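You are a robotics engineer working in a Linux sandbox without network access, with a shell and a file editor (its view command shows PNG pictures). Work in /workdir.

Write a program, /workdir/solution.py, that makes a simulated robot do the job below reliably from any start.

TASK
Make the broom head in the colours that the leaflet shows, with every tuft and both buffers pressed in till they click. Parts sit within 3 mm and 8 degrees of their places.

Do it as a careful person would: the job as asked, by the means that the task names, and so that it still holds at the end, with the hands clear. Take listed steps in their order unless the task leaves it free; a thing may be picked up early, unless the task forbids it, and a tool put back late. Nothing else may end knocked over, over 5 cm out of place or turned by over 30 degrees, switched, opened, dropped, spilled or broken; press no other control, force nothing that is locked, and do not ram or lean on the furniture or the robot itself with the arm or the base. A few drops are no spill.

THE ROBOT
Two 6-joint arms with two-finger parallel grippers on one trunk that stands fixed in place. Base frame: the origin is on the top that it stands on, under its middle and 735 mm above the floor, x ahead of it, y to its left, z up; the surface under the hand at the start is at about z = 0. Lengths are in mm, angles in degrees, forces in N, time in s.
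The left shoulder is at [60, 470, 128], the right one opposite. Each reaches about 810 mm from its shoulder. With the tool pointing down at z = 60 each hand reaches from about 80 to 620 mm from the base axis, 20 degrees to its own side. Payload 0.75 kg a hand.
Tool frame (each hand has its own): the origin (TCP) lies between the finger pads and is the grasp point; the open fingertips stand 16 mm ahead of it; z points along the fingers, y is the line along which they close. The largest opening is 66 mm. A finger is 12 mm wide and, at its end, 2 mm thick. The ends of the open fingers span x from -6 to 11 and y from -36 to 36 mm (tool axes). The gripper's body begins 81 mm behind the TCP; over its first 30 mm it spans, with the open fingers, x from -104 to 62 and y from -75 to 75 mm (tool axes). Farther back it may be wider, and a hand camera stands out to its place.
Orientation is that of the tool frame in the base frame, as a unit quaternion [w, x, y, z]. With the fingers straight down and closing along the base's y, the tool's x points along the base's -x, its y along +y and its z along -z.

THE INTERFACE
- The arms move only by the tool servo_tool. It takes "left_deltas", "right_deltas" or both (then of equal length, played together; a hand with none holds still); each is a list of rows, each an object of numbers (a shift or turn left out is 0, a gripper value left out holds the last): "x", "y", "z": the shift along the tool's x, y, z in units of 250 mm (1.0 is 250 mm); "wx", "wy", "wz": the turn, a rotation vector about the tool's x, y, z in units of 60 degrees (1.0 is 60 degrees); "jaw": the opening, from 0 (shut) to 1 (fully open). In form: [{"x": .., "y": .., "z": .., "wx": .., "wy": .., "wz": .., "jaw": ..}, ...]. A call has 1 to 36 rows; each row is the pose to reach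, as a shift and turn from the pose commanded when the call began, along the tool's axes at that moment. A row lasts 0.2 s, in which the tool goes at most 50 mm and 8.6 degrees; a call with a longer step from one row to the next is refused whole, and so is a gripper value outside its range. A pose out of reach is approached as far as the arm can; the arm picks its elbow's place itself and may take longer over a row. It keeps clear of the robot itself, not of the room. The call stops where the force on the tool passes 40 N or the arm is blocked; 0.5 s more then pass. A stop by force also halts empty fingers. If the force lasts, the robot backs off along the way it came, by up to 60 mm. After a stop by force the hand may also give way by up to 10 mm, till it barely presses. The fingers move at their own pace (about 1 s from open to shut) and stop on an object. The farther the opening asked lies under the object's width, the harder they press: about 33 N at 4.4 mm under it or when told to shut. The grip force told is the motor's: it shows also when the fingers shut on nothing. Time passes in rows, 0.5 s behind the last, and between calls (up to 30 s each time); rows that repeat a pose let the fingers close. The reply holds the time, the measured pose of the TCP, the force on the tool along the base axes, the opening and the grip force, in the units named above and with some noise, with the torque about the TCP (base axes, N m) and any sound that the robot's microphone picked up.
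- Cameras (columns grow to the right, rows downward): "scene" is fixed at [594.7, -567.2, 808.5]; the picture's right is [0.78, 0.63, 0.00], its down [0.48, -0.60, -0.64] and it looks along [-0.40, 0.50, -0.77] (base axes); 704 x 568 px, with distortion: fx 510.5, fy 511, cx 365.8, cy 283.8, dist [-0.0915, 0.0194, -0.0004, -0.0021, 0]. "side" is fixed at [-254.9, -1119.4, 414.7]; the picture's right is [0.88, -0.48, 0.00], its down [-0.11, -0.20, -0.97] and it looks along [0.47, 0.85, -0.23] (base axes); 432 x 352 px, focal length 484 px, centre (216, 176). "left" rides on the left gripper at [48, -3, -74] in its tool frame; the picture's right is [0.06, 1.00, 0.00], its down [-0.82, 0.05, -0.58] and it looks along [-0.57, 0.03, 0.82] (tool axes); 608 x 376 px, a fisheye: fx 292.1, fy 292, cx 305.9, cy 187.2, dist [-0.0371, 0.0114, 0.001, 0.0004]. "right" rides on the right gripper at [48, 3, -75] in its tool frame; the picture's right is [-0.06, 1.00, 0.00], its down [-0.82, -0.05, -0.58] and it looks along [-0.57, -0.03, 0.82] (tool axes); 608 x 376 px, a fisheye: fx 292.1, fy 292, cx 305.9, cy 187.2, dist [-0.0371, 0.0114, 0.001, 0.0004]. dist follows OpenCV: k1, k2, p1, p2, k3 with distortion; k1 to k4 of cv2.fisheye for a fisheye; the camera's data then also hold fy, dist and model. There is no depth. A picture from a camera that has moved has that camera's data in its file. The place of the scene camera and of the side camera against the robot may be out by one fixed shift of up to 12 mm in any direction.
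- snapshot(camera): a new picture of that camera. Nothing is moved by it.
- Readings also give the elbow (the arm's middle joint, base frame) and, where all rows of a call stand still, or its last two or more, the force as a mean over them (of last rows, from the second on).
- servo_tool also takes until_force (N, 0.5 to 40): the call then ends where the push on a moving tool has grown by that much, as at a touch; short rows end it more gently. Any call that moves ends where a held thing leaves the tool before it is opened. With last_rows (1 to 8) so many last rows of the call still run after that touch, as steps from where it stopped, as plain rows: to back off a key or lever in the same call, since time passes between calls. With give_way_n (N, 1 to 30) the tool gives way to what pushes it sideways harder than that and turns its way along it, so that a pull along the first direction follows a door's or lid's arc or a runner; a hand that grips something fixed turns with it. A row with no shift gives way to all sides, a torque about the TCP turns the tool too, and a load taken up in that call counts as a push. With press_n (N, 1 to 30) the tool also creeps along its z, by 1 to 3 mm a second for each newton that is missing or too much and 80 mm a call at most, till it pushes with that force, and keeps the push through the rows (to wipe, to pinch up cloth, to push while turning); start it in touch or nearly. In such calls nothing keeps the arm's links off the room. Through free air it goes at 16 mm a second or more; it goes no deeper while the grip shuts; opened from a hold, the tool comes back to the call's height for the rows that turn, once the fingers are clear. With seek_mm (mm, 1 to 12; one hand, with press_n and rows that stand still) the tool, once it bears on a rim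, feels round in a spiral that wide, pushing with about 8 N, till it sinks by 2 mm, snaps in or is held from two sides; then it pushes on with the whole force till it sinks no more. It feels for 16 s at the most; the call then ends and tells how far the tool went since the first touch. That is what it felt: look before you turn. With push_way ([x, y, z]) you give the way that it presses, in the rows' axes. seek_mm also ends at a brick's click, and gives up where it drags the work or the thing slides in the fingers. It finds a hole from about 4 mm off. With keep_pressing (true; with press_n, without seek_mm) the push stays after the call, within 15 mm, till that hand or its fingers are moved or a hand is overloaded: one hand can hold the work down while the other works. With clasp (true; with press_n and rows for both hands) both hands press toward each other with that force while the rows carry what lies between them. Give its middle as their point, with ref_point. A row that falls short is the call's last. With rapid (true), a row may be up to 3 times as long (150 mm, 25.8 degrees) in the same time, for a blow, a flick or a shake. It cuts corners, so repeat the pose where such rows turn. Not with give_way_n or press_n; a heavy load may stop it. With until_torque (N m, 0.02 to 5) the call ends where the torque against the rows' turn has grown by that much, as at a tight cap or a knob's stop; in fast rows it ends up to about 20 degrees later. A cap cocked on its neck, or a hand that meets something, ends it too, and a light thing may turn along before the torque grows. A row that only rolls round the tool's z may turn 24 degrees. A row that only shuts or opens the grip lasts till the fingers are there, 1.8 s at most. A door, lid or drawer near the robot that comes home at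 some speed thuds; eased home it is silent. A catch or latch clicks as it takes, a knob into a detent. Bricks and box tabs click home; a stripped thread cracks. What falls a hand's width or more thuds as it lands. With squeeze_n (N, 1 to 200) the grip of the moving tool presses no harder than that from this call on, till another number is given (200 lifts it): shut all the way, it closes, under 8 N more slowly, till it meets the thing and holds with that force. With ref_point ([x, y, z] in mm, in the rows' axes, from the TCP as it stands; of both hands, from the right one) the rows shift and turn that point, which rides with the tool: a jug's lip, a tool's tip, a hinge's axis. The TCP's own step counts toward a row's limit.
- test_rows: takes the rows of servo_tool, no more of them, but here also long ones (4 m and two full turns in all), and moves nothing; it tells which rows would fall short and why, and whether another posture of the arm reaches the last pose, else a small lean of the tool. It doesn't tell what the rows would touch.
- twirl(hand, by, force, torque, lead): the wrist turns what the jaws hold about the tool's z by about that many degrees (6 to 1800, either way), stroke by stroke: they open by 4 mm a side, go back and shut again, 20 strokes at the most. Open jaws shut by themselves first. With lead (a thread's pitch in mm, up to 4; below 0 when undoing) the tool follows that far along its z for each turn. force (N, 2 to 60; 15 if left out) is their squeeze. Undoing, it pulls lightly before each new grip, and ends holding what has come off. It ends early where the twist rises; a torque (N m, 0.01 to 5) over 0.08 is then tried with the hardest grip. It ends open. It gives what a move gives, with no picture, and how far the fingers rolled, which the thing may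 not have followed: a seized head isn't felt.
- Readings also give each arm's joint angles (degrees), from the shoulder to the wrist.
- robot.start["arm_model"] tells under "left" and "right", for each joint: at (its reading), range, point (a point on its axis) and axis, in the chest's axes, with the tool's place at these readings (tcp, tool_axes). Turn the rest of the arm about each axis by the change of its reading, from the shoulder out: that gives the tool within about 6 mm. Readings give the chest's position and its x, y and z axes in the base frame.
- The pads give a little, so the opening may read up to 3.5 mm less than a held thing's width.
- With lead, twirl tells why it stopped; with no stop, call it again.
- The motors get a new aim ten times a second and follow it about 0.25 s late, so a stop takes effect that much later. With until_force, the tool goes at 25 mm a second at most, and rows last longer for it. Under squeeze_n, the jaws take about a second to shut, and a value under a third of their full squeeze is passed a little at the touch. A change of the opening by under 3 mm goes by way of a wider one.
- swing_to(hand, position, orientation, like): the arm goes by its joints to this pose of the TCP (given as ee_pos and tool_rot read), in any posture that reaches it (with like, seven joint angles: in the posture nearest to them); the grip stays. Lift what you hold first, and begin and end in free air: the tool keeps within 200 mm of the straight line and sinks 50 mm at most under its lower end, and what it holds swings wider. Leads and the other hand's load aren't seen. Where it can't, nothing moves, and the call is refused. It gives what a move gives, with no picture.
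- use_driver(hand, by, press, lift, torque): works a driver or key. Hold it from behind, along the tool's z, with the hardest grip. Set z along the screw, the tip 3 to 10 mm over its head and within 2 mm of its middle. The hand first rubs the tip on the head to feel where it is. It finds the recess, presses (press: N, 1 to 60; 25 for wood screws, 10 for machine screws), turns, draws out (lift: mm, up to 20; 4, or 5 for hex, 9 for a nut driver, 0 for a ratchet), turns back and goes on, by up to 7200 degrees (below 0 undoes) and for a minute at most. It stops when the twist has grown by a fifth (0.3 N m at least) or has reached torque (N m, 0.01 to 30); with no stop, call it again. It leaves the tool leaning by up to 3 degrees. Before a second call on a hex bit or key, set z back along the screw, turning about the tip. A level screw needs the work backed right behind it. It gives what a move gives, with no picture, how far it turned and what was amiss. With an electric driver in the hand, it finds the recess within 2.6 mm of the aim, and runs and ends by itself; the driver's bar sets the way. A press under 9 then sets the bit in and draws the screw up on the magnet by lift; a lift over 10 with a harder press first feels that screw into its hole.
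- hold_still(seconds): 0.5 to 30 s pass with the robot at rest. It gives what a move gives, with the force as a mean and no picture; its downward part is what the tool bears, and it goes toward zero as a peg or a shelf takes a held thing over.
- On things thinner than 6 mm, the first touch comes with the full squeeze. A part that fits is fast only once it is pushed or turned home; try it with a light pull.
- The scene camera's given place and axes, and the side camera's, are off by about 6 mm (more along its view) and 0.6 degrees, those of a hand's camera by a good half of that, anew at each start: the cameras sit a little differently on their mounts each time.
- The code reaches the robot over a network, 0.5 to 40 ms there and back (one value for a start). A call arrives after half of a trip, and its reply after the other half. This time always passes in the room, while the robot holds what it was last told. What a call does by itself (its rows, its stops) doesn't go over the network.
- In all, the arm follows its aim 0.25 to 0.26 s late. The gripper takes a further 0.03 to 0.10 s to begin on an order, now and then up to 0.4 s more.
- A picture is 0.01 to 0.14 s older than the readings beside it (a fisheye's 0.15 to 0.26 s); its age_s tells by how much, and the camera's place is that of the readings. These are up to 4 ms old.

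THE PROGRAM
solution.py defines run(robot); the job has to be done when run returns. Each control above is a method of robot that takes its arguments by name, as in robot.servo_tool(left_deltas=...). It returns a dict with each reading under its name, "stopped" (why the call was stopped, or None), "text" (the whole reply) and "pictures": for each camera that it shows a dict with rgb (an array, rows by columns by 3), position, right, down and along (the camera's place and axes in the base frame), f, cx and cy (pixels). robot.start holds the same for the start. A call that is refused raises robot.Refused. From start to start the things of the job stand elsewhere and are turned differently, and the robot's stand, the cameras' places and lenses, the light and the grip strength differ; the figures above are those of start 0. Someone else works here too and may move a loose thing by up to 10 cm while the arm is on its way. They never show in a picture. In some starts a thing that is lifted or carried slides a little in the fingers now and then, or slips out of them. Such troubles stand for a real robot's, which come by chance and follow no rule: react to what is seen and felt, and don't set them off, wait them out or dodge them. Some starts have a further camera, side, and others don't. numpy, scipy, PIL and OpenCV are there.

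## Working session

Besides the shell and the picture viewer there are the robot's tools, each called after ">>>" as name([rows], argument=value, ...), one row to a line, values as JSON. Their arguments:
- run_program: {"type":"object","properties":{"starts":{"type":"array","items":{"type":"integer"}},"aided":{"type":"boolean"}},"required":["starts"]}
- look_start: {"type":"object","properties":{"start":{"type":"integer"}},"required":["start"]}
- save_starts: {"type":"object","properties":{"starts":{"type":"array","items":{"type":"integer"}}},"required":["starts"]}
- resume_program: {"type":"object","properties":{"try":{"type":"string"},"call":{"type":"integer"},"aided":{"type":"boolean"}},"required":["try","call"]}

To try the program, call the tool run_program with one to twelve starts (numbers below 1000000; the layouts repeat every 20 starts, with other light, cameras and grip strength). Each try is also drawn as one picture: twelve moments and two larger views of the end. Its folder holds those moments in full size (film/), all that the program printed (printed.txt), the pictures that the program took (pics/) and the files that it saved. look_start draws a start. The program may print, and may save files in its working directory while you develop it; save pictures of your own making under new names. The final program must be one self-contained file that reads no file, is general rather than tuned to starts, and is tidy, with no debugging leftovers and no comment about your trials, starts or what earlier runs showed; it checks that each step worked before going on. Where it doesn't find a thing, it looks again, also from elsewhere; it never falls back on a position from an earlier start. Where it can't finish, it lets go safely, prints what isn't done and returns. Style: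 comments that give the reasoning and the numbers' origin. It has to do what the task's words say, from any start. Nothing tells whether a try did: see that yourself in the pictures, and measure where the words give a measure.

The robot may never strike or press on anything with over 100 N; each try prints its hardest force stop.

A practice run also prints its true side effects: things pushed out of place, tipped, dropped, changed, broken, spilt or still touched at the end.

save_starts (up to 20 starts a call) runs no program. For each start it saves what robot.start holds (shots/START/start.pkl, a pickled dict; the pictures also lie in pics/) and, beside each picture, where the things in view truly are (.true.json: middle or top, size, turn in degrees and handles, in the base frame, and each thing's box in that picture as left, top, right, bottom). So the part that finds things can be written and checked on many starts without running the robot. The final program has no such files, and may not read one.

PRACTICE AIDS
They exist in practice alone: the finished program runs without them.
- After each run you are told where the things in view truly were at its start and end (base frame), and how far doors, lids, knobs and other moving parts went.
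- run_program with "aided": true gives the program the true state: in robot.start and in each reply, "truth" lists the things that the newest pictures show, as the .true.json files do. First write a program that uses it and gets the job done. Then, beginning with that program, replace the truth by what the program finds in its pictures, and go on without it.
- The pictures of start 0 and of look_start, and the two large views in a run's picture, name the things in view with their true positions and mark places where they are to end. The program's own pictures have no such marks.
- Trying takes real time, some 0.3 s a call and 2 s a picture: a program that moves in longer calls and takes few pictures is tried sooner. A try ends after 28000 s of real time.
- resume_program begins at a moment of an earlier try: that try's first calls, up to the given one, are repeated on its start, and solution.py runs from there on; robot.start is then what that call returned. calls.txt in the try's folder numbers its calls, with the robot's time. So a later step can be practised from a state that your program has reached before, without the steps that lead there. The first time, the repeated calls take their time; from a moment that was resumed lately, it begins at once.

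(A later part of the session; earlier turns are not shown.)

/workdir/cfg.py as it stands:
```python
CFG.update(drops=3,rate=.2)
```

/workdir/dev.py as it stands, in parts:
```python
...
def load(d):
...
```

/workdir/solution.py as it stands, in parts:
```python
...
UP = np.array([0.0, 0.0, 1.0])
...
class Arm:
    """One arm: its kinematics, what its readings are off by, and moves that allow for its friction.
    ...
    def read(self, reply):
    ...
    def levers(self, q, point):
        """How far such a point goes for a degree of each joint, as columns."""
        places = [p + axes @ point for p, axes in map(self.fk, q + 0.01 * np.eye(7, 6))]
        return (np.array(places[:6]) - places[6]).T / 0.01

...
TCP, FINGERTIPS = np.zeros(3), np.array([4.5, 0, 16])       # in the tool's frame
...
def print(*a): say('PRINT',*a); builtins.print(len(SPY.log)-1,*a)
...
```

>>> run_program(starts=[62,63,68,71,56,57,64,51,60,69,74,53], aided=true)

```text
start 62: the program ran to its end; ended at 1517 s after 1043 calls; force stops 0; side effects: none; picture: runs/030_start62/film.png
truly, at the start (base frame, mm): cream tuft middle [315.0, 30.0, 52.0], turned -79.0 degrees; cream tuft middle [290.0, 110.0, 52.0], turned 170.0 degrees; cream tuft middle [408.0, -75.0, 52.0], turned 79.0 degrees; cream tuft middle [435.0, 35.0, 52.0], turned 156.0 degrees; cream tuft middle [454.0, 342.0, 52.0], turned 130.0 degrees; cream tuft middle [321.0, 452.0, 25.0], turned 166.0 degrees; golden tuft middle [416.0, -357.0, 52.0], turned -175.0 degrees; golden tuft middle [273.0, -348.0, 52.0], turned -45.0 degrees; golden tuft middle [506.0, -305.0, 10.0], turned -104.0 degrees; golden tuft middle [375.0, 78.0, 52.0], turned 131.0 degrees; dark brown tuft middle [430.0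, 267.0, 52.0], turned 114.0 degrees; dark brown tuft middle [346.0, -71.0, 52.0], turned 156.0 degrees; dark brown tuft middle [411.0, -278.0, 52.0], turned 69.0 degrees; dark brown tuft middle [225.0, 237.0, 52.0], turned 134.0 degrees; rubber buffer middle [428.0, -199.0, 20.0], turned -149.0 degrees; rubber buffer middle [437.0, 94.0, 20.0], turned 83.0 degrees
truly, at the end (base frame, mm): cream tuft middle [189.0, -25.0, 62.0], turned -21.0 degrees; cream tuft middle [189.0, 55.0, 62.0], turned -3.0 degrees; cream tuft middle [231.0, -25.0, 62.0], turned -175.0 degrees; cream tuft middle [189.0, 15.0, 62.0], turned -180.0 degrees; cream tuft middle [231.0, 55.0, 62.0], turned 70.0 degrees; cream tuft middle [231.0, 15.0, 62.0], turned -20.0 degrees; golden tuft middle [231.0, -65.0, 62.0], turned -146.0 degrees; golden tuft middle [189.0, 95.0, 62.0], turned -45.0 degrees; golden tuft middle [189.0, -65.0, 62.0], turned -156.0 degrees; golden tuft middle [231.0, 95.0, 62.0], turned 83.0 degrees; dark brown tuft middle [231.0, 135.0, 62.0], turned 22.0 degrees; dark brown tuft middle [189.0, -105.0, 62.0], turned -87.0 degrees; dark brown tuft middle [231.0, -105.0, 62.0], turned 174.0 degrees; dark brown tuft middle [189.0, 135.0, 62.0], turned 41.0 degrees; rubber buffer middle [210.0, -148.0, 30.0], turned -151.0 degrees; rubber buffer middle [210.0, 178.0, 30.0], turned 85.0 degrees
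167 Trying again: dropped
290 Trying again: dropped
501 Trying again: dropped
1043 Done: all tufts and both buffers clicked home.

start 63: the program ran to its end; ended at 1512 s after 1063 calls; force stops 0; side effects: none; picture: runs/030_start63/film.png
truly, at the start (base frame, mm): cream tuft middle [487.0, 211.0, 52.0], turned -67.0 degrees; cream tuft middle [484.0, 343.0, 52.0], turned -44.0 degrees; cream tuft middle [327.0, -199.0, 52.0], turned 157.0 degrees; cream tuft middle [471.0, 126.0, 52.0], turned -55.0 degrees; cream tuft middle [448.0, 414.0, 52.0], turned 27.0 degrees; cream tuft middle [309.0, 393.0, 52.0], turned -132.0 degrees; golden tuft middle [302.0, -382.0, 10.0], turned -2.0 degrees; golden tuft middle [416.0, -11.0, 52.0], turned 68.0 degrees; golden tuft middle [354.0, 34.0, 52.0], turned 53.0 degrees; golden tuft middle [475.0, -173.0, 52.0], turned 92.0 degrees; dark brown tuft middle [272.0, 268.0, 52.0], turned -97.0 degrees; dark brown tuft middle [415.0, 80.0, 52.0], turned -34.0 degrees; dark brown tuft middle [489.0, -104.0, 52.0], turned -31.0 degrees; dark brown tuft middle [259.0, 400.0, 52.0], turned -53.0 degrees; rubber buffer middle [414.0, 154.0, 20.0], turned -115.0 degrees; rubber buffer middle [273.0, -189.0, 20.0], turned -20.0 degrees
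truly, at the end (base frame, mm): cream tuft middle [239.0, 25.0, 62.0], turned -69.0 degrees; cream tuft middle [238.0, 65.0, 62.0], turned -137.0 degrees; cream tuft middle [281.0, 25.0, 62.0], turned -129.0 degrees; cream tuft middle [280.0, 65.0, 62.0], turned -101.0 degrees; cream tuft middle [280.0, 105.0, 62.0], turned -96.0 degrees; cream tuft middle [238.0, 105.0, 62.0], turned -135.0 degrees; golden tuft middle [239.0, -15.0, 62.0], turned -167.0 degrees; golden tuft middle [280.0, 145.0, 62.0], turned 37.0 degrees; golden tuft middle [238.0, 145.0, 62.0], turned 84.0 degrees; golden tuft middle [281.0, -15.0, 62.0], turned 152.0 degrees; dark brown tuft middle [239.0, -55.0, 62.0], turned 155.0 degrees; dark brown tuft middle [238.0, 185.0, 62.0], turned -104.0 degrees; dark brown tuft middle [281.0, -55.0, 62.0], turned 90.0 degrees; dark brown tuft middle [280.0, 185.0, 62.0], turned 155.0 degrees; rubber buffer middle [259.0, 228.0, 30.0], turned -128.0 degrees; rubber buffer middle [260.0, -98.0, 30.0], turned -53.0 degrees
192 Trying again: the left arm was stopped in row 8 (left hand): the held thing left the tool; the commanded pose is now the measured one
544 Trying again: dropped
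771 Trying again: dropped
829 Trying again: dropped
1063 Done: all tufts and both buffers clicked home.

start 68: the program ran to its end; ended at 2110 s after 1491 calls; force stops 0; side effects: none; picture: runs/030_start68/film.png
truly, at the start (base frame, mm): cream tuft middle [236.0, 342.0, 52.0], turned -118.0 degrees; cream tuft middle [407.0, 346.0, 52.0], turned -173.0 degrees; cream tuft middle [299.0, -341.0, 40.0], turned -75.0 degrees; cream tuft middle [373.0, 73.0, 52.0], turned 160.0 degrees; cream tuft middle [218.0, 391.0, 52.0], turned -117.0 degrees; cream tuft middle [436.0, 287.0, 52.0], turned 21.0 degrees; golden tuft middle [436.0, -119.0, 52.0], turned -48.0 degrees; golden tuft middle [423.0, -178.0, 52.0], turned -134.0 degrees; golden tuft middle [256.0, -251.0, 52.0], turned 67.0 degrees; golden tuft middle [254.0, -305.0, 52.0], turned 2.0 degrees; dark brown tuft middle [506.0, 344.0, 10.0], turned -91.0 degrees; dark brown tuft middle [346.0, -43.0, 52.0], turned -23.0 degrees; dark brown tuft middle [207.0, -227.0, 52.0], turned -68.0 degrees; dark brown tuft middle [383.0, 157.0, 52.0], turned -65.0 degrees; rubber buffer middle [430.0, -19.0, 20.0], turned 77.0 degrees; rubber buffer middle [296.0, 42.0, 20.0], turned -119.0 degrees
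truly, at the end (base frame, mm): cream tuft middle [231.0, 65.0, 62.0], turned 77.0 degrees; cream tuft middle [230.0, 105.0, 62.0], turned 127.0 degrees; cream tuft middle [231.0, 25.0, 62.0], turned -75.0 degrees; cream tuft middle [189.0, 65.0, 62.0], turned 135.0 degrees; cream tuft middle [189.0, 25.0, 62.0], turned 116.0 degrees; cream tuft middle [188.0, 105.0, 62.0], turned 6.0 degrees; golden tuft middle [230.0, 145.0, 62.0], turned 162.0 degrees; golden tuft middle [188.0, 145.0, 62.0], turned -135.0 degrees; golden tuft middle [189.0, -15.0, 62.0], turned 3.0 degrees; golden tuft middle [231.0, -15.0, 62.0], turned -14.0 degrees; dark brown tuft middle [188.0, 185.0, 62.0], turned -132.0 degrees; dark brown tuft middle [231.0, -55.0, 62.0], turned 7.0 degrees; dark brown tuft middle [189.0, -55.0, 62.0], turned -151.0 degrees; dark brown tuft middle [230.0, 185.0, 62.0], turned -78.0 degrees; rubber buffer middle [210.0, -98.0, 30.0], turned 105.0 degrees; rubber buffer middle [209.0, 228.0, 30.0], turned -60.0 degrees
177 Trying again: the left arm was stopped in row 2 (left hand): the held thing left the tool; the commanded pose is now the measured one
309 Trying again: dropped
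432 Trying again: dropped
527 Trying again: dropped
973 Trying again: no room for the hand with the golden part
1491 Done: all tufts and both buffers clicked home.

start 71: the program ran to its end; ended at 1639 s after 1136 calls; force stops 0; side effects: none; picture: runs/030_start71/film.png
truly, at the start (base frame, mm): cream tuft middle [331.0, -43.0, 52.0], turned -78.0 degrees; cream tuft middle [283.0, 235.0, 52.0], turned -170.0 degrees; cream tuft middle [343.0, -481.0, 10.0], turned 177.0 degrees; cream tuft middle [477.0, 304.0, 52.0], turned 84.0 degrees; cream tuft middle [446.0, 242.0, 52.0], turned 148.0 degrees; cream tuft middle [362.0, 362.0, 52.0], turned -2.0 degrees; golden tuft middle [453.0, -311.0, 52.0], turned -23.0 degrees; golden tuft middle [441.0, 53.0, 52.0], turned 66.0 degrees; golden tuft middle [439.0, 1.0, 52.0], turned -99.0 degrees; golden tuft middle [366.0, -111.0, 52.0], turned 22.0 degrees; dark brown tuft middle [478.0, 174.0, 52.0], turned -59.0 degrees; dark brown tuft middle [355.0, -235.0, 52.0], turned -2.0 degrees; dark brown tuft middle [484.0, -32.0, 52.0], turned 21.0 degrees; dark brown tuft middle [466.0, 109.0, 52.0], turned -148.0 degrees; rubber buffer middle [481.0, -146.0, 20.0], turned 22.0 degrees; rubber buffer middle [449.0, -82.0, 20.0], turned -176.0 degrees
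truly, at the end (base frame, mm): cream tuft middle [280.0, -35.0, 62.0], turned -19.0 degrees; cream tuft middle [239.0, -75.0, 62.0], turned 112.0 degrees; cream tuft middle [281.0, -75.0, 62.0], turned -18.0 degrees; cream tuft middle [280.0, 5.0, 62.0], turned 53.0 degrees; cream tuft middle [238.0, 5.0, 62.0], turned -136.0 degrees; cream tuft middle [238.0, -35.0, 62.0], turned 46.0 degrees; golden tuft middle [281.0, -115.0, 62.0], turned 25.0 degrees; golden tuft middle [280.0, 45.0, 62.0], turned 65.0 degrees; golden tuft middle [238.0, 45.0, 62.0], turned -100.0 degrees; golden tuft middle [239.0, -115.0, 62.0], turned 37.0 degrees; dark brown tuft middle [280.0, 85.0, 62.0], turned -91.0 degrees; dark brown tuft middle [281.0, -155.0, 62.0], turned 87.0 degrees; dark brown tuft middle [239.0, -155.0, 62.0], turned 20.0 degrees; dark brown tuft middle [238.0, 85.0, 62.0], turned -148.0 degrees; rubber buffer middle [260.0, -198.0, 30.0], turned 18.0 degrees; rubber buffer middle [259.0, 128.0, 30.0], turned -42.0 degrees
137 Trying again: dropped
386 Trying again: dropped
651 Trying again: dropped
1136 Done: all tufts and both buffers clicked home.

start 56: the program ran to its end; ended at 2108 s after 1465 calls; force stops 0; side effects: none; picture: runs/030_start56/film.png
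truly, at the start (base frame, mm): cream tuft middle [404.0, 281.0, 52.0], turned 103.0 degrees; cream tuft middle [387.0, 78.0, 52.0], turned 121.0 degrees; cream tuft middle [373.0, -376.0, 52.0], turned -75.0 degrees; cream tuft middle [369.0, 10.0, 52.0], turned -127.0 degrees; cream tuft middle [249.0, 398.0, 52.0], turned -146.0 degrees; cream tuft middle [352.0, 371.0, 52.0], turned 86.0 degrees; golden tuft middle [422.0, -312.0, 52.0], turned -2.0 degrees; golden tuft middle [417.0, -245.0, 52.0], turned -41.0 degrees; golden tuft middle [418.0, -137.0, 52.0], turned -73.0 degrees; golden tuft middle [335.0, -87.0, 52.0], turned 90.0 degrees; dark brown tuft middle [415.0, 328.0, 52.0], turned -148.0 degrees; dark brown tuft middle [319.0, -431.0, 10.0], turned 168.0 degrees; dark brown tuft middle [248.0, -204.0, 52.0], turned 23.0 degrees; dark brown tuft middle [437.0, 128.0, 52.0], turned 24.0 degrees; rubber buffer middle [252.0, 327.0, 20.0], turned 53.0 degrees; rubber buffer middle [243.0, 250.0, 20.0], turned 129.0 degrees
truly, at the end (base frame, mm): cream tuft middle [188.0, 55.0, 62.0], turned 102.0 degrees; cream tuft middle [231.0, 15.0, 62.0], turned 45.0 degrees; cream tuft middle [231.0, -25.0, 62.0], turned 91.0 degrees; cream tuft middle [189.0, 15.0, 62.0], turned 159.0 degrees; cream tuft middle [189.0, -25.0, 62.0], turned 103.0 degrees; cream tuft middle [230.0, 55.0, 62.0], turned -64.0 degrees; golden tuft middle [231.0, -65.0, 62.0], turned 12.0 degrees; golden tuft middle [188.0, 95.0, 62.0], turned -27.0 degrees; golden tuft middle [189.0, -65.0, 62.0], turned -89.0 degrees; golden tuft middle [230.0, 95.0, 62.0], turned 90.0 degrees; dark brown tuft middle [230.0, 135.0, 62.0], turned 89.0 degrees; dark brown tuft middle [189.0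, -105.0, 62.0], turned -33.0 degrees; dark brown tuft middle [231.0, -105.0, 62.0], turned 8.0 degrees; dark brown tuft middle [188.0, 135.0, 62.0], turned 8.0 degrees; rubber buffer middle [209.0, 178.0, 30.0], turned -84.0 degrees; rubber buffer middle [210.0, -148.0, 30.0], turned 158.0 degrees
172 Trying again: dropped
261 Trying again: dropped
363 Trying again: the left arm was stopped in row 9 (left hand): the held thing left the tool; the commanded pose is now the measured one
421 Trying again: dropped
571 Trying again: the left arm was stopped in row 8 (left hand): the held thing left the tool; the commanded pose is now the measured one
1465 Done: all tufts and both buffers clicked home.

start 57: the program ran to its end; ended at 1263 s after 949 calls; force stops 0; side effects: none; picture: runs/030_start57/film.png
truly, at the start (base frame, mm): cream tuft middle [412.0, -139.0, 52.0], turned 31.0 degrees; cream tuft middle [370.0, 402.0, 27.0], turned -168.0 degrees; cream tuft middle [433.0, -52.0, 52.0], turned -178.0 degrees; cream tuft middle [250.0, 280.0, 52.0], turned -117.0 degrees; cream tuft middle [435.0, 312.0, 52.0], turned 65.0 degrees; cream tuft middle [293.0, 356.0, 52.0], turned -177.0 degrees; golden tuft middle [360.0, -49.0, 52.0], turned 97.0 degrees; golden tuft middle [361.0, 66.0, 52.0], turned -117.0 degrees; golden tuft middle [441.0, -297.0, 52.0], turned 152.0 degrees; golden tuft middle [430.0, 52.0, 52.0], turned -44.0 degrees; dark brown tuft middle [412.0, 217.0, 52.0], turned 13.0 degrees; dark brown tuft middle [250.0, -241.0, 52.0], turned 122.0 degrees; dark brown tuft middle [413.0, -186.0, 52.0], turned -159.0 degrees; dark brown tuft middle [418.0, 151.0, 52.0], turned 146.0 degrees; rubber buffer middle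 [318.0, -124.0, 20.0], turned -161.0 degrees; rubber buffer middle [252.0, -296.0, 20.0], turned -96.0 degrees
truly, at the end (base frame, mm): cream tuft middle [188.0, -75.0, 62.0], turned -59.0 degrees; cream tuft middle [188.0, -35.0, 62.0], turned 101.0 degrees; cream tuft middle [230.0, -35.0, 62.0], turned -115.0 degrees; cream tuft middle [188.0, 5.0, 62.0], turned -133.0 degrees; cream tuft middle [230.0, 5.0, 62.0], turned -71.0 degrees; cream tuft middle [230.0, -75.0, 62.0], turned -176.0 degrees; golden tuft middle [188.0, -115.0, 62.0], turned 81.0 degrees; golden tuft middle [230.0, 45.0, 62.0], turned -165.0 degrees; golden tuft middle [230.0, -115.0, 62.0], turned 167.0 degrees; golden tuft middle [188.0, 45.0, 62.0], turned -90.0 degrees; dark brown tuft middle [230.0, 85.0, 62.0], turned -18.0 degrees; dark brown tuft middle [230.0, -155.0, 62.0], turned 106.0 degrees; dark brown tuft middle [188.0, -155.0, 62.0], turned -114.0 degrees; dark brown tuft middle [188.0, 85.0, 62.0], turned 101.0 degrees; rubber buffer middle [209.0, 128.0, 30.0], turned -146.0 degrees; rubber buffer middle [209.0, -198.0, 30.0], turned -127.0 degrees
137 Trying again: dropped
607 Trying again: dropped
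857 Trying again: dropped
949 Done: all tufts and both buffers clicked home.

start 64: the program ran to its end; ended at 1206 s after 900 calls; force stops 0; side effects: none; picture: runs/030_start64/film.png
truly, at the start (base frame, mm): cream tuft middle [381.0, -48.0, 52.0], turned -168.0 degrees; cream tuft middle [240.0, 211.0, 52.0], turned -54.0 degrees; cream tuft middle [421.0, 83.0, 52.0], turned 175.0 degrees; cream tuft middle [245.0, 151.0, 52.0], turned -162.0 degrees; cream tuft middle [320.0, 304.0, 52.0], turned -134.0 degrees; cream tuft middle [347.0, -101.0, 52.0], turned 178.0 degrees; golden tuft middle [411.0, -305.0, 52.0], turned 75.0 degrees; golden tuft middle [405.0, -253.0, 52.0], turned 108.0 degrees; golden tuft middle [422.0, -372.0, 52.0], turned -88.0 degrees; golden tuft middle [423.0, -165.0, 52.0], turned 92.0 degrees; dark brown tuft middle [394.0, -120.0, 52.0], turned -95.0 degrees; dark brown tuft middle [314.0, -463.0, 52.0], turned 100.0 degrees; dark brown tuft middle [365.0, -172.0, 52.0], turned -16.0 degrees; dark brown tuft middle [428.0, 215.0, 52.0], turned -132.0 degrees; rubber buffer middle [378.0, 297.0, 20.0], turned -9.0 degrees; rubber buffer middle [238.0, -326.0, 20.0], turned 39.0 degrees
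truly, at the end (base frame, mm): cream tuft middle [231.0, -125.0, 62.0], turned -136.0 degrees; cream tuft middle [230.0, -45.0, 62.0], turned -26.0 degrees; cream tuft middle [231.0, -85.0, 62.0], turned -145.0 degrees; cream tuft middle [188.0, -45.0, 62.0], turned -72.0 degrees; cream tuft middle [189.0, -85.0, 62.0], turned 48.0 degrees; cream tuft middle [189.0, -125.0, 62.0], turned 178.0 degrees; golden tuft middle [188.0, -5.0, 62.0], turned 179.0 degrees; golden tuft middle [230.0, -5.0, 62.0], turned 123.0 degrees; golden tuft middle [231.0, -165.0, 62.0], turned -59.0 degrees; golden tuft middle [189.0, -165.0, 62.0], turned 46.0 degrees; dark brown tuft middle [188.0, 35.0, 62.0], turned 146.0 degrees; dark brown tuft middle [231.0, -205.0, 62.0], turned -109.0 degrees; dark brown tuft middle [189.0, -205.0, 62.0], turned -62.0 degrees; dark brown tuft middle [230.0, 35.0, 62.0], turned 137.0 degrees; rubber buffer middle [209.0, 78.0, 30.0], turned -130.0 degrees; rubber buffer middle [210.0, -248.0, 30.0], turned 18.0 degrees
137 Trying again: dropped
256 Trying again: dropped
538 Trying again: dropped
900 Done: all tufts and both buffers clicked home.

start 51: the program ran to its end; ended at 1245 s after 902 calls; force stops 0; side effects: none; picture: runs/030_start51/film.png
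truly, at the start (base frame, mm): cream tuft middle [331.0, -43.0, 52.0], turned -78.0 degrees; cream tuft middle [283.0, 235.0, 52.0], turned -170.0 degrees; cream tuft middle [343.0, -481.0, 10.0], turned 177.0 degrees; cream tuft middle [477.0, 304.0, 52.0], turned 84.0 degrees; cream tuft middle [446.0, 242.0, 52.0], turned 148.0 degrees; cream tuft middle [362.0, 362.0, 52.0], turned -2.0 degrees; golden tuft middle [453.0, -311.0, 52.0], turned -23.0 degrees; golden tuft middle [441.0, 53.0, 52.0], turned 66.0 degrees; golden tuft middle [439.0, 1.0, 52.0], turned -99.0 degrees; golden tuft middle [366.0, -111.0, 52.0], turned 22.0 degrees; dark brown tuft middle [478.0, 174.0, 52.0], turned -59.0 degrees; dark brown tuft middle [355.0, -235.0, 52.0], turned -2.0 degrees; dark brown tuft middle [484.0, -32.0, 52.0], turned 21.0 degrees; dark brown tuft middle [466.0, 109.0, 52.0], turned -148.0 degrees; rubber buffer middle [481.0, -146.0, 20.0], turned 22.0 degrees; rubber buffer middle [449.0, -82.0, 20.0], turned -176.0 degrees
truly, at the end (base frame, mm): cream tuft middle [281.0, -75.0, 62.0], turned -170.0 degrees; cream tuft middle [238.0, -35.0, 62.0], turned 99.0 degrees; cream tuft middle [280.0, -35.0, 62.0], turned -140.0 degrees; cream tuft middle [238.0, 5.0, 62.0], turned 145.0 degrees; cream tuft middle [239.0, -75.0, 62.0], turned 148.0 degrees; cream tuft middle [280.0, 5.0, 62.0], turned -125.0 degrees; golden tuft middle [281.0, -115.0, 62.0], turned 92.0 degrees; golden tuft middle [280.0, 45.0, 62.0], turned 66.0 degrees; golden tuft middle [238.0, 45.0, 62.0], turned -100.0 degrees; golden tuft middle [239.0, -115.0, 62.0], turned -9.0 degrees; dark brown tuft middle [280.0, 85.0, 62.0], turned -91.0 degrees; dark brown tuft middle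 [281.0, -155.0, 62.0], turned 87.0 degrees; dark brown tuft middle [239.0, -155.0, 62.0], turned 20.0 degrees; dark brown tuft middle [238.0, 85.0, 62.0], turned 49.0 degrees; rubber buffer middle [260.0, -198.0, 30.0], turned 18.0 degrees; rubber buffer middle [259.0, 128.0, 30.0], turned -44.0 degrees
395 Trying again: dropped
651 Trying again: dropped
902 Done: all tufts and both buffers clicked home.

start 60: the program ran to its end; ended at 1876 s after 1320 calls; force stops 0; side effects: none; picture: runs/030_start60/film.png
truly, at the start (base frame, mm): cream tuft middle [442.0, 222.0, 52.0], turned -105.0 degrees; cream tuft middle [431.0, 50.0, 52.0], turned -146.0 degrees; cream tuft middle [492.0, -181.0, 52.0], turned 169.0 degrees; cream tuft middle [389.0, 356.0, 52.0], turned -37.0 degrees; cream tuft middle [277.0, 340.0, 52.0], turned -142.0 degrees; cream tuft middle [489.0, 203.0, 52.0], turned -110.0 degrees; golden tuft middle [475.0, -134.0, 52.0], turned 113.0 degrees; golden tuft middle [426.0, -136.0, 52.0], turned 140.0 degrees; golden tuft middle [291.0, -349.0, 52.0], turned -60.0 degrees; golden tuft middle [508.0, -299.0, 52.0], turned -86.0 degrees; dark brown tuft middle [419.0, 3.0, 52.0], turned 23.0 degrees; dark brown tuft middle [422.0, -411.0, 52.0], turned 90.0 degrees; dark brown tuft middle [336.0, -424.0, 52.0], turned -122.0 degrees; dark brown tuft middle [322.0, 185.0, 52.0], turned -77.0 degrees; rubber buffer middle [288.0, 245.0, 20.0], turned -88.0 degrees; rubber buffer middle [316.0, -281.0, 20.0], turned 147.0 degrees
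truly, at the end (base frame, mm): cream tuft middle [280.0, -75.0, 62.0], turned 99.0 degrees; cream tuft middle [238.0, -35.0, 62.0], turned -162.0 degrees; cream tuft middle [280.0, -35.0, 62.0], turned 170.0 degrees; cream tuft middle [280.0, 5.0, 62.0], turned -143.0 degrees; cream tuft middle [238.0, 5.0, 62.0], turned -172.0 degrees; cream tuft middle [238.0, -75.0, 62.0], turned -172.0 degrees; golden tuft middle [238.0, 45.0, 62.0], turned 158.0 degrees; golden tuft middle [238.0, -115.0, 62.0], turned 170.0 degrees; golden tuft middle [280.0, -115.0, 62.0], turned -60.0 degrees; golden tuft middle [280.0, 45.0, 62.0], turned -10.0 degrees; dark brown tuft middle [238.0, 85.0, 62.0], turned -23.0 degrees; dark brown tuft middle [280.0, -155.0, 62.0], turned -133.0 degrees; dark brown tuft middle [238.0, -155.0, 62.0], turned -59.0 degrees; dark brown tuft middle [280.0, 85.0, 62.0], turned -76.0 degrees; rubber buffer middle [259.0, 128.0, 30.0], turned -73.0 degrees; rubber buffer middle [259.0, -198.0, 30.0], turned -102.0 degrees
249 Trying again: the right arm was stopped in row 9 (right hand): the held thing left the tool; the commanded pose is now the measured one
380 Trying again: dropped
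689 Trying again: dropped
881 Trying again: no dark part is found that can be brought to a seat
968 Trying again: no dark part is found that can be brought to a seat
1072 Trying again: dropped
1320 Done: all tufts and both buffers clicked home.

start 69: the program ran to its end; ended at 1311 s after 934 calls; force stops 0; side effects: none; picture: runs/030_start69/film.png
truly, at the start (base frame, mm): cream tuft middle [452.0, 340.0, 52.0], turned -78.0 degrees; cream tuft middle [361.0, 122.0, 52.0], turned 134.0 degrees; cream tuft middle [228.0, -289.0, 52.0], turned 108.0 degrees; cream tuft middle [400.0, 395.0, 52.0], turned -144.0 degrees; cream tuft middle [391.0, 336.0, 52.0], turned -155.0 degrees; cream tuft middle [408.0, -68.0, 52.0], turned -6.0 degrees; golden tuft middle [279.0, 15.0, 52.0], turned -84.0 degrees; golden tuft middle [276.0, -153.0, 52.0], turned 132.0 degrees; golden tuft middle [424.0, -225.0, 52.0], turned 25.0 degrees; golden tuft middle [223.0, -220.0, 52.0], turned -64.0 degrees; dark brown tuft middle [415.0, 151.0, 52.0], turned 148.0 degrees; dark brown tuft middle [278.0, -268.0, 52.0], turned 126.0 degrees; dark brown tuft middle [418.0, -176.0, 52.0], turned -169.0 degrees; dark brown tuft middle [434.0, 77.0, 52.0], turned 123.0 degrees; rubber buffer middle [342.0, 16.0, 20.0], turned 40.0 degrees; rubber buffer middle [429.0, 19.0, 20.0], turned -80.0 degrees
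truly, at the end (base frame, mm): cream tuft middle [230.0, 55.0, 62.0], turned 97.0 degrees; cream tuft middle [188.0, 55.0, 62.0], turned 131.0 degrees; cream tuft middle [231.0, -25.0, 62.0], turned -106.0 degrees; cream tuft middle [231.0, 15.0, 62.0], turned 74.0 degrees; cream tuft middle [189.0, 15.0, 62.0], turned -14.0 degrees; cream tuft middle [189.0, -25.0, 62.0], turned -53.0 degrees; golden tuft middle [230.0, 95.0, 62.0], turned -62.0 degrees; golden tuft middle [189.0, -65.0, 62.0], turned 71.0 degrees; golden tuft middle [231.0, -65.0, 62.0], turned 37.0 degrees; golden tuft middle [188.0, 95.0, 62.0], turned -79.0 degrees; dark brown tuft middle [230.0, 135.0, 62.0], turned 103.0 degrees; dark brown tuft middle [231.0, -105.0, 62.0], turned 125.0 degrees; dark brown tuft middle [189.0, -105.0, 62.0], turned -157.0 degrees; dark brown tuft middle [188.0, 135.0, 62.0], turned 93.0 degrees; rubber buffer middle [210.0, -148.0, 30.0], turned 38.0 degrees; rubber buffer middle [209.0, 178.0, 30.0], turned -174.0 degrees
144 Trying again: dropped
203 Trying again: dropped
258 Trying again: the left arm was stopped in row 11 (left hand): the held thing left the tool; the commanded pose is now the measured one
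934 Done: all tufts and both buffers clicked home.

start 74: the program ran to its end; ended at 2873 s after 1955 calls; force stops 0; side effects: none; picture: runs/030_start74/film.png
truly, at the start (base frame, mm): cream tuft middle [330.0, 71.0, 52.0], turned -76.0 degrees; cream tuft middle [456.0, 285.0, 52.0], turned -85.0 degrees; cream tuft middle [459.0, -315.0, 52.0], turned -56.0 degrees; cream tuft middle [401.0, 448.0, 52.0], turned -60.0 degrees; cream tuft middle [456.0, 224.0, 52.0], turned -18.0 degrees; cream tuft middle [344.0, 476.0, 40.0], turned 80.0 degrees; golden tuft middle [341.0, -15.0, 52.0], turned -82.0 degrees; golden tuft middle [433.0, 169.0, 52.0], turned 173.0 degrees; golden tuft middle [289.0, -148.0, 52.0], turned 149.0 degrees; golden tuft middle [463.0, -161.0, 52.0], turned -102.0 degrees; dark brown tuft middle [406.0, 24.0, 52.0], turned 121.0 degrees; dark brown tuft middle [276.0, -219.0, 52.0], turned -97.0 degrees; dark brown tuft middle [308.0, -322.0, 52.0], turned 41.0 degrees; dark brown tuft middle [292.0, 277.0, 52.0], turned 50.0 degrees; rubber buffer middle [430.0, 87.0, 20.0], turned -153.0 degrees; rubber buffer middle [330.0, 142.0, 20.0], turned -98.0 degrees
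truly, at the end (base frame, mm): cream tuft middle [239.0, 25.0, 62.0], turned -32.0 degrees; cream tuft middle [281.0, 25.0, 62.0], turned -139.0 degrees; cream tuft middle [239.0, 65.0, 62.0], turned -93.0 degrees; cream tuft middle [281.0, 65.0, 62.0], turned -178.0 degrees; cream tuft middle [239.0, 105.0, 62.0], turned 57.0 degrees; cream tuft middle [281.0, 105.0, 62.0], turned 66.0 degrees; golden tuft middle [239.0, -15.0, 62.0], turned -82.0 degrees; golden tuft middle [281.0, 145.0, 62.0], turned 142.0 degrees; golden tuft middle [239.0, 145.0, 62.0], turned -3.0 degrees; golden tuft middle [281.0, -15.0, 62.0], turned -41.0 degrees; dark brown tuft middle [239.0, 185.0, 62.0], turned 136.0 degrees; dark brown tuft middle [317.0, -213.0, 29.0], turned -88.0 degrees; dark brown tuft middle [281.0, -55.0, 62.0], turned 40.0 degrees; dark brown tuft middle [281.0, 185.0, 62.0], turned 50.0 degrees; rubber buffer middle [430.0, 87.0, 20.0], turned -153.0 degrees; rubber buffer middle [330.0, 142.0, 20.0], turned -98.0 degrees
170 Trying again: dropped
261 Trying again: dropped
320 Trying again: dropped
1019 Trying again: the dark part is no longer where it was
1169 Trying again: no dark part is found that can be brought to a seat
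1256 Trying again: no dark part is found that can be brought to a seat
1343 Trying again: no dark part is found that can be brought to a seat
1430 Trying again: no dark part is found that can be brought to a seat
1517 Trying again: no dark part is found that can be brought to a seat
1604 Trying again: no dark part is found that can be brought to a seat
1691 Trying again: no dark part is found that can be brought to a seat
1778 Trying again: no dark part is found that can be brought to a seat
1865 Trying again: no dark part is found that can be brought to a seat
1952 Stopped: no dark part is found that can be brought to a seat
1955 Not done: 1 dark part(s) are not set.
1955 Not done: 2 buffer part(s) are not set.

start 53: the program ran to its end; ended at 1279 s after 926 calls; force stops 0; side effects: none; picture: runs/030_start53/film.png
truly, at the start (base frame, mm): cream tuft middle [327.0, 395.0, 52.0], turned -3.0 degrees; cream tuft middle [411.0, 212.0, 52.0], turned -13.0 degrees; cream tuft middle [435.0, -206.0, 52.0], turned 103.0 degrees; cream tuft middle [413.0, 134.0, 52.0], turned -26.0 degrees; cream tuft middle [391.0, 364.0, 52.0], turned 122.0 degrees; cream tuft middle [413.0, 271.0, 52.0], turned -137.0 degrees; golden tuft middle [411.0, -363.0, 52.0], turned 178.0 degrees; golden tuft middle [242.0, -207.0, 52.0], turned -128.0 degrees; golden tuft middle [318.0, 64.0, 52.0], turned -86.0 degrees; golden tuft middle [362.0, -87.0, 52.0], turned 80.0 degrees; dark brown tuft middle [258.0, 402.0, 52.0], turned -45.0 degrees; dark brown tuft middle [422.0, -36.0, 52.0], turned -82.0 degrees; dark brown tuft middle [440.0, -303.0, 52.0], turned -44.0 degrees; dark brown tuft middle [293.0, 20.0, 52.0], turned 0.0 degrees; rubber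 buffer middle [372.0, 70.0, 20.0], turned -175.0 degrees; rubber buffer middle [417.0, -137.0, 20.0], turned -42.0 degrees
truly, at the end (base frame, mm): cream tuft middle [230.0, 55.0, 62.0], turned -49.0 degrees; cream tuft middle [230.0, 15.0, 62.0], turned -28.0 degrees; cream tuft middle [189.0, -25.0, 62.0], turned 103.0 degrees; cream tuft middle [188.0, 15.0, 62.0], turned -79.0 degrees; cream tuft middle [188.0, 55.0, 62.0], turned 91.0 degrees; cream tuft middle [231.0, -25.0, 62.0], turned -178.0 degrees; golden tuft middle [231.0, -65.0, 62.0], turned -152.0 degrees; golden tuft middle [188.0, 95.0, 62.0], turned -145.0 degrees; golden tuft middle [230.0, 95.0, 62.0], turned -116.0 degrees; golden tuft middle [189.0, -65.0, 62.0], turned 62.0 degrees; dark brown tuft middle [230.0, 135.0, 62.0], turned 163.0 degrees; dark brown tuft middle [189.0, -105.0, 62.0], turned -48.0 degrees; dark brown tuft middle [231.0, -105.0, 62.0], turned 70.0 degrees; dark brown tuft middle [188.0, 135.0, 62.0], turned 82.0 degrees; rubber buffer middle [209.0, 178.0, 30.0], turned 152.0 degrees; rubber buffer middle [210.0, -148.0, 30.0], turned -55.0 degrees
505 Trying again: dropped
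563 Trying again: dropped
671 Trying again: dropped
740 Trying again: the right arm was stopped in row 3 (right hand): the held thing left the tool; the commanded pose is now the measured one
926 Done: all tufts and both buffers clicked home.
```

```bash
cd /workdir; cut -c1-230 runs/030_start74/say.txt | awk '$1>=930 && $1<=1260' | grep -v "drift\|push" | head -50; echo ======; cut -c1-230 runs/030_start68/say.txt | awk '$1>=950 && $1<=980' | head -20;  echo ======; cut -c1-230 runs/030_start60/say.txt | awk '$1>=680 && $1<=1075' | grep "STOCK\|PRINT\|PICK" | head -24
```

```text
938 1365s   lower 0.94 n 13 start [-0.2, -1.1, 26.6] cross [-0.9, 0.0, 13.3] end [1.4, 1.1, 0.9] F [1.0, -0.6, 6.0]
941 1369s PICK left golden[351.8, -76.1, 12.0] L 22 q [-61.0, -34.0, 41.0, -2.0, 62.0, 18.0]
945 1382s   look 0.94 golden[352.9, -77.0, 12.0] truth-[2.1, 2.0, 0.0] tilt 0 [0.94]
949 1387s   lower -3.55 n 2 start [-0.4, 0.9, 8.8] cross [-0.4, 0.9, -3.6] end [-0.4, 0.9, -3.6] F [1.9, -1.9, 0.8]
950 1388s   gap 20.7 golden[26.4, -0.0, 62.0][-0.37, 0.0, -0.93]
950 1388s  PUT golden[236.0, 144.0, 22.0] seat
953 1393s   held 0.99 golden[23.1, 1.7, 65.7][-0.32, -0.02, -0.95] gap 20.7 q [-67.0, -87.0, 99.0, 13.0, 59.0, -22.0] truth-[2.8, 1.2, 2.0] tilt 2
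956 1396s   held 1.01 golden[22.6, 1.4, 66.0][-0.31, -0.01, -0.95] gap 20.7 q [-66.0, -84.0, 104.0, 10.0, 52.0, -21.0] truth-[2.2, 1.4, 1.6] tilt 1
970 1410s   lower -0.58 n 13 start [-1.2, -1.8, 28.2] cross [-0.3, -0.3, 14.2] end [0.59, -0.46, -0.58] F [0.3, 0.1, 2.2]
972 1411s    reply servo_tool {'heard': 'snap'}
975 1415s PICK right dark[305.3, -322.6, 12.0] L 14 q [23.0, -88.0, 120.0, 15.0, 53.0, -75.0]
979 1424s   look 0.96 dark[305.2, -323.2, 12.0] truth-[2.9, 1.2, 0.0] tilt 0 [0.96]
985 1431s   lower -0.98 n 4 start [-0.1, -1.0, 10.1] cross [-0.37, -0.69, -0.98] end [-0.37, -0.69, -0.98] F [1.8, 0.2, 0.1]
986 1433s   gap 21.1 dark[18.2, -0.0, 67.2][-0.24, 0.0, -0.97]
986 1433s  PUT dark[277.8, -56.0, 22.0] seat
989 1437s   held 1.02 dark[17.9, -2.0, 66.0][-0.24, 0.03, -0.97] gap 21.1 q [60.0, -64.0, 69.0, 6.0, 73.0, -31.0] truth-[3.9, 0.9, -1.0] tilt 1
992 1440s   held 0.94 dark[17.5, -2.4, 66.2][-0.23, 0.03, -0.97] gap 21.1 q [59.0, -63.0, 76.0, 8.0, 65.0, -33.0] truth-[3.1, 1.1, -0.9] tilt 1
1007 1455s    reply servo_tool {'heard': 'snap'}
1007 1455s   lower 1.03 n 14 start [-0.7, -0.2, 28.5] cross [-1.6, -0.9, 15.4] end [0.5, 0.5, 1.0] F [-1.1, -1.3, 3.2]
1010 1459s PICK right dark[273.2, -220.0, 12.0] L 14 q [57.0, -82.0, 113.0, -16.0, 51.0, 66.0]
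1019 1470s   look 0.51 dark[273.2, -220.0, 12.0] truth-[43.8, 7.0, -23.0] tilt 72 [0.3, 0.33, 0.26, 0.16, 0.31, 0.51, 0.31]
1019 1470s PRINT Trying again: the dark part is no longer where it was
1063 1521s STOCK {'cream': 0, 'golden': 0, 'dark': 1, 'buffer': 0}
1106 1583s STOCK {'cream': 0, 'golden': 0, 'dark': 1, 'buffer': 0}
1106 1583s PICK left dark[290.0, 275.6, 12.0] L 14 q [-34.0, -86.0, 118.0, -11.0, 52.0, 67.0]
1109 1603s   look 0.81 dark[290.2, 275.9, 12.0] truth-[1.8, 1.1, 0.0] tilt 0 [0.81]
1114 1609s   lower -0.39 n 3 start [-0.5, -0.4, 9.4] cross [-0.88, -0.0, -0.39] end [-0.88, -0.0, -0.39] F [0.9, 0.0, -0.1]
1115 1610s   gap 21.1 dark[18.6, 0.0, 67.7][-0.23, -0.0, -0.97]
1115 1610s  PUT dark[278.0, 184.0, 22.0] seat
1118 1614s   held 0.93 dark[18.4, 2.9, 68.5][-0.22, -0.04, -0.97] gap 21.1 q [-50.0, -83.0, 92.0, -5.0, 71.0, 46.0] truth-[2.2, 1.3, 0.6] tilt 2
1121 1617s   held 0.95 dark[18.3, 2.5, 68.0][-0.22, -0.03, -0.98] gap 21.1 q [-49.0, -80.0, 99.0, -8.0, 64.0, 49.0] truth-[1.9, 1.1, 0.9] tilt 1
1132 1628s   lower 0.59 n 10 start [-2.4, 1.8, 26.9] cross [0.1, 0.8, 14.5] end [0.41, -0.39, 0.59] F [0.5, 0.3, 1.7]
1134 1630s    reply servo_tool {'heard': 'snap'}
1137 1633s PICK left dark[403.7, 22.7, 12.0] L 14 q [-53.0, -42.0, 53.0, 2.0, 65.0, 11.0]
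1140 1637s   look 0.95 dark[404.0, 22.7, 12.0] truth-[2.0, 1.3, 0.0] tilt 0 [0.95]
1145 1643s   lower -0.72 n 3 start [-0.6, -0.1, 11.3] cross [0.98, 0.04, -0.72] end [0.98, 0.04, -0.72] F [0.2, -0.8, 1.1]
1146 1645s   gap 21.1 dark[19.8, -0.0, 67.1][-0.24, 0.0, -0.97]
1146 1645s  PUT dark[236.0, 184.0, 22.0] seat
1149 1650s   held 0.95 dark[18.9, -0.9, 65.9][-0.24, 0.02, -0.97] gap 21.1 q [-62.0, -90.0, 99.0, 8.0, 67.0, -15.0] truth-[2.3, 1.1, 1.7] tilt 2
1152 1652s   held 0.91 dark[19.0, -0.9, 65.7][-0.24, 0.02, -0.97] gap 21.1 q [-62.0, -87.0, 107.0, 9.0, 58.0, -17.0] truth-[2.3, 1.8, 1.3] tilt 1
1164 1664s   lower -0.05 n 11 start [-0.4, -0.8, 26.1] cross [0.3, 0.3, 14.3] end [0.16, -0.15, -0.05] F [0.3, -0.8, 0.5]
1166 1666s    reply servo_tool {'heard': 'snap'}
1169 1670s PRINT Trying again: no dark part is found that can be brought to a seat
1213 1722s STOCK {'cream': 0, 'golden': 0, 'dark': 1, 'buffer': 0}
1256 1786s STOCK {'cream': 0, 'golden': 0, 'dark': 1, 'buffer': 0}
1256 1786s PRINT Trying again: no dark part is found that can be brought to a seat
======
954 1356s   lower 12.2 n 5 start [0.9, -2.9, 28.5] cross [-0.8, -4.7, 14.8] end [-0.6, 3.1, 12.2] F [-0.2, 2.3, 10.2]
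955 1357s     push 0.0 at [-0.9, 2.9, 12.4] F [0.2, 5.4, 1.9]
959 1360s   held 1.0 golden[43.7, 0.9, 56.6][-0.59, 0.0, -0.8] gap 20.7 q [71.0, -40.0, 34.0, 13.0, 66.0, -17.0] truth-[0.5, 2.5, 1.4] tilt 9
962 1363s   held 0.93 golden[43.5, 0.3, 56.0][-0.6, 0.01, -0.8] gap 20.7 q [70.0, -42.0, 49.0, 17.0, 50.0, -22.0] truth-[0.7, 1.5, 0.6] tilt 6
962 1363s   drift [0.0, 0.0, 0.0]
968 1369s   lower 11.84 n 5 start [-2.2, -3.1, 27.5] cross [-1.0, -5.1, 14.8] end [0.4, 3.1, 11.8] F [-0.1, 2.4, 9.1]
969 1370s     push 0.0 at [0.4, 3.0, 12.2] F [1.6, 4.6, 1.2]
973 1374s   held 0.99 golden[47.5, 0.6, 53.1][-0.65, 0.01, -0.76] gap 20.7 q [70.0, -43.0, 39.0, 16.0, 60.0, -19.0] truth-[0.2, 2.0, 1.2] tilt 11
973 1374s PRINT Trying again: no room for the hand with the golden part
976 1381s  PUT golden[245.5, -287.2, 12.0] lay40
======
689 938s PRINT dev drop [310.8, -275.3, 190.0]
689 938s PRINT Trying again: dropped
733 990s STOCK {'cream': 0, 'golden': 0, 'dark': 1, 'buffer': 0}
776 1056s STOCK {'cream': 0, 'golden': 0, 'dark': 1, 'buffer': 0}
776 1056s PICK right dark[426.5, -407.8, 12.0] L 14 q [15.0, -75.0, 105.0, -14.0, 52.0, 56.0]
808 1121s PICK left dark[323.6, 188.3, 12.0] L 14 q [-42.0, -73.0, 101.0, -15.0, 53.0, 55.0]
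845 1166s PICK left dark[421.4, 6.4, 12.0] L 14 q [-52.0, -37.0, 44.0, 0.0, 69.0, -8.0]
881 1207s PRINT Trying again: no dark part is found that can be brought to a seat
925 1258s STOCK {'cream': 0, 'golden': 0, 'dark': 1, 'buffer': 0}
968 1319s STOCK {'cream': 0, 'golden': 0, 'dark': 1, 'buffer': 0}
968 1319s PRINT Trying again: no dark part is found that can be brought to a seat
1012 1388s STOCK {'cream': 0, 'golden': 0, 'dark': 1, 'buffer': 0}
1055 1459s STOCK {'cream': 0, 'golden': 0, 'dark': 0, 'buffer': 0} dark[332.1, -268.2, 29.1][-0.24, -0.08, 0.97]
1055 1459s PICK right dark[332.1, -268.2, 29.1][-0.24, -0.08, 0.97] L 35 q [60.0, -92.0, 135.0, -75.0, 40.0, 120.0]
1072 1518s PRINT dev drop [321.0, -266.8, 190.0]
1072 1518s PRINT Trying again: dropped
```

```bash
cd /workdir; cat > t7.py <<'E'
import pickle,numpy as np,math
L,K=pickle.load(open('runs/030_start74/log.pkl','rb'))
last=None
for i,(n,k,r) in enumerate(L):
    if n not in('snapshot','start'): continue
    for t in r.get('truth') or []:
        if 'dark' in t['name'] and math.dist(t['centre'][:2],(290,-215))<60:
            if t['centre']!=last: print(i,t, 'last seen',None if last is None else li)
            last=t['centre']; li=i
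E
python t7.py; cat > t8.py <<'E'
import pickle,sys,math,glob,numpy as np
exec(open('solution.py').read().split('import pickle, time')[0])
class R: pass
def which(a,q,pt):
    for n,h in enumerate(((0,0),(1,0),(1,1))):
        if np.abs(np.linalg.pinv(a.levers(q,pt)*[*h,1,1,1,0])@UP).max()<0.6: break
    return n
for path in sorted(glob.glob(sys.argv[1]+'*/log.pkl')):
    L,K=pickle.load(open(path,'rb')); r=R(); r.start=L[0][2]
    arms={n:Arm(r,n) for n in ('left','right')}
    for i,t,k in K:
        if t=='held': held=k
        if t=='lower':
            a=arms[k['arm']]; pt=TCP if k['free'] in (0,) or k['free']>17 and k['free']!=46 else np.array([35,0,60.]); S=''
            for j in range(k['n0'],i): a.read(L[j][2]); S+=str(which(a,a.q,pt))
            if S.strip('0'):
                T=k['T']; print(path[5:16],i,round(k['free']),S,a.q.round()[2:5],'lat',np.hypot(T[:,0],T[:,1]).round(1).tolist(),'left',T[-1,2].round(1))
E
python t8.py runs/030
```

```text
0 {'name': 'dark brown tuft', 'centre': [276.0, -219.0, 52.0], 'size': [25.0, 25.0, 80.0], 'yaw': -97.0, 'tilt': 0, 'foot_top_z': [12.0, 92.0]} last seen None
890 {'name': 'dark brown tuft', 'centre': [317.0, -213.0, 29.0], 'size': [25.0, 25.0, 80.0], 'yaw': -88.0, 'tilt': 72, 'foot_top_z': [2.0, 57.0]} last seen 879
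030_start51 756 13 000000011 [102. -61.  41.] lat [0.8, 2.4, 0.8, 0.3, 0.6, 0.5, 0.2, 0.7, 1.4, 0.5] left 0.4
030_start53 816 13 00000000111 [119.  60.  43.] lat [0.6, 2.4, 0.8, 0.6, 0.9, 1.1, 0.4, 1.1, 0.8, 1.1, 0.3, 0.9] left 0.5
030_start56 558 13 1111111111111 [119.  75.  37.] lat [2.0, 0.7, 1.0, 0.8, 1.0, 1.6, 0.9, 0.7, 0.5, 1.4, 0.9, 1.9, 2.4, 2.5] left 1.5
030_start56 907 13 00011111 [115.  67.  43.] lat [3.0, 2.9, 0.4, 1.2, 1.8, 0.6, 1.7, 4.1, 4.5] left 6.4
030_start56 925 13 011111111 [116.  72.  43.] lat [2.9, 0.8, 2.1, 0.6, 0.6, 1.4, 0.3, 1.8, 3.3, 4.1] left 6.1
030_start56 946 13 000001111111 [114.  68.  43.] lat [2.9, 2.4, 0.7, 0.6, 1.1, 1.5, 0.6, 0.8, 0.4, 2.6, 3.0, 3.4, 3.8] left 1.7
030_start56 1016 13 001111111 [116.  64.  38.] lat [3.7, 1.2, 0.5, 2.0, 0.4, 0.9, 0.8, 1.1, 0.1, 0.9] left 0.5
030_start56 1329 13 0000000111111 [120.  59.  40.] lat [1.4, 1.9, 0.4, 0.5, 0.6, 1.2, 0.4, 1.0, 0.6, 1.0, 1.3, 0.8, 1.7, 2.0] left 0.9
030_start60 306 0 2222 [123.  49.  27.] lat [1.0, 1.9, 1.4, 1.3, 1.3] left -1.6
030_start60 327 13 00000000111 [111.  66.  46.] lat [1.5, 1.2, 0.7, 1.6, 0.7, 0.2, 1.0, 1.4, 0.1, 1.6, 2.5, 3.3] left 2.7
030_start60 1201 13 0111111111111 [104. -67.  38.] lat [1.1, 1.6, 1.5, 0.4, 0.4, 1.4, 1.6, 0.3, 1.1, 1.2, 1.1, 1.2, 1.8, 2.5] left 0.7
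030_start62 562 0 111 [136. -61.  48.] lat [0.2, 2.2, 1.2, 0.2] left 0.0
030_start62 582 13 0001111111 [112. -69.  43.] lat [0.7, 3.3, 0.9, 0.1, 2.0, 1.2, 0.5, 1.1, 0.2, 1.0, 1.6] left 0.8
030_start62 934 13 1111111111111 [115.  68.  34.] lat [1.5, 1.9, 0.7, 0.9, 1.0, 0.9, 1.6, 1.1, 1.5, 0.9, 1.2, 2.1, 2.0, 3.0] left 1.1
030_start63 618 13 001111111 [108.  66.  39.] lat [2.3, 1.4, 1.0, 0.4, 0.2, 1.1, 1.3, 1.1, 1.7, 1.7] left 0.8
030_start63 935 13 0000000001 [128.  63.  45.] lat [2.4, 1.6, 1.5, 0.5, 0.8, 0.8, 0.1, 1.3, 0.5, 1.0, 1.1] left 0.2
030_start68 489 0 0001 [109. -48.  44.] lat [1.2, 0.9, 1.8, 0.7, 0.5] left -0.1
030_start68 511 13 000000111111 [124. -65.  44.] lat [1.1, 2.7, 0.5, 1.1, 2.2, 0.8, 0.1, 0.8, 1.1, 0.3, 0.9, 1.1, 1.5] left 1.0
030_start68 1283 13 1111111111111 [116.  73.  39.] lat [0.8, 2.7, 0.9, 1.2, 0.7, 0.5, 1.1, 1.1, 1.1, 1.0, 1.2, 1.4, 1.4, 2.1] left 2.3
030_start68 1381 13 000011111111111 [133. -59.  36.] lat [2.3, 1.7, 1.2, 2.4, 1.6, 2.2, 2.6, 2.7, 2.0, 1.2, 1.0, 1.0, 1.0, 1.3, 0.8, 3.2] left 0.6
030_start69 486 13 000000001 [115. -54.  39.] lat [1.0, 1.6, 0.9, 1.2, 0.3, 0.3, 0.5, 0.9, 0.7, 1.0] left 0.5
030_start71 478 0 111 [129.  66.  52.] lat [0.2, 1.0, 0.4, 1.4] left 0.3
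030_start74 624 0 222 [128.  17.  33.] lat [1.2, 2.1, 0.8, 0.4] left -0.3
```

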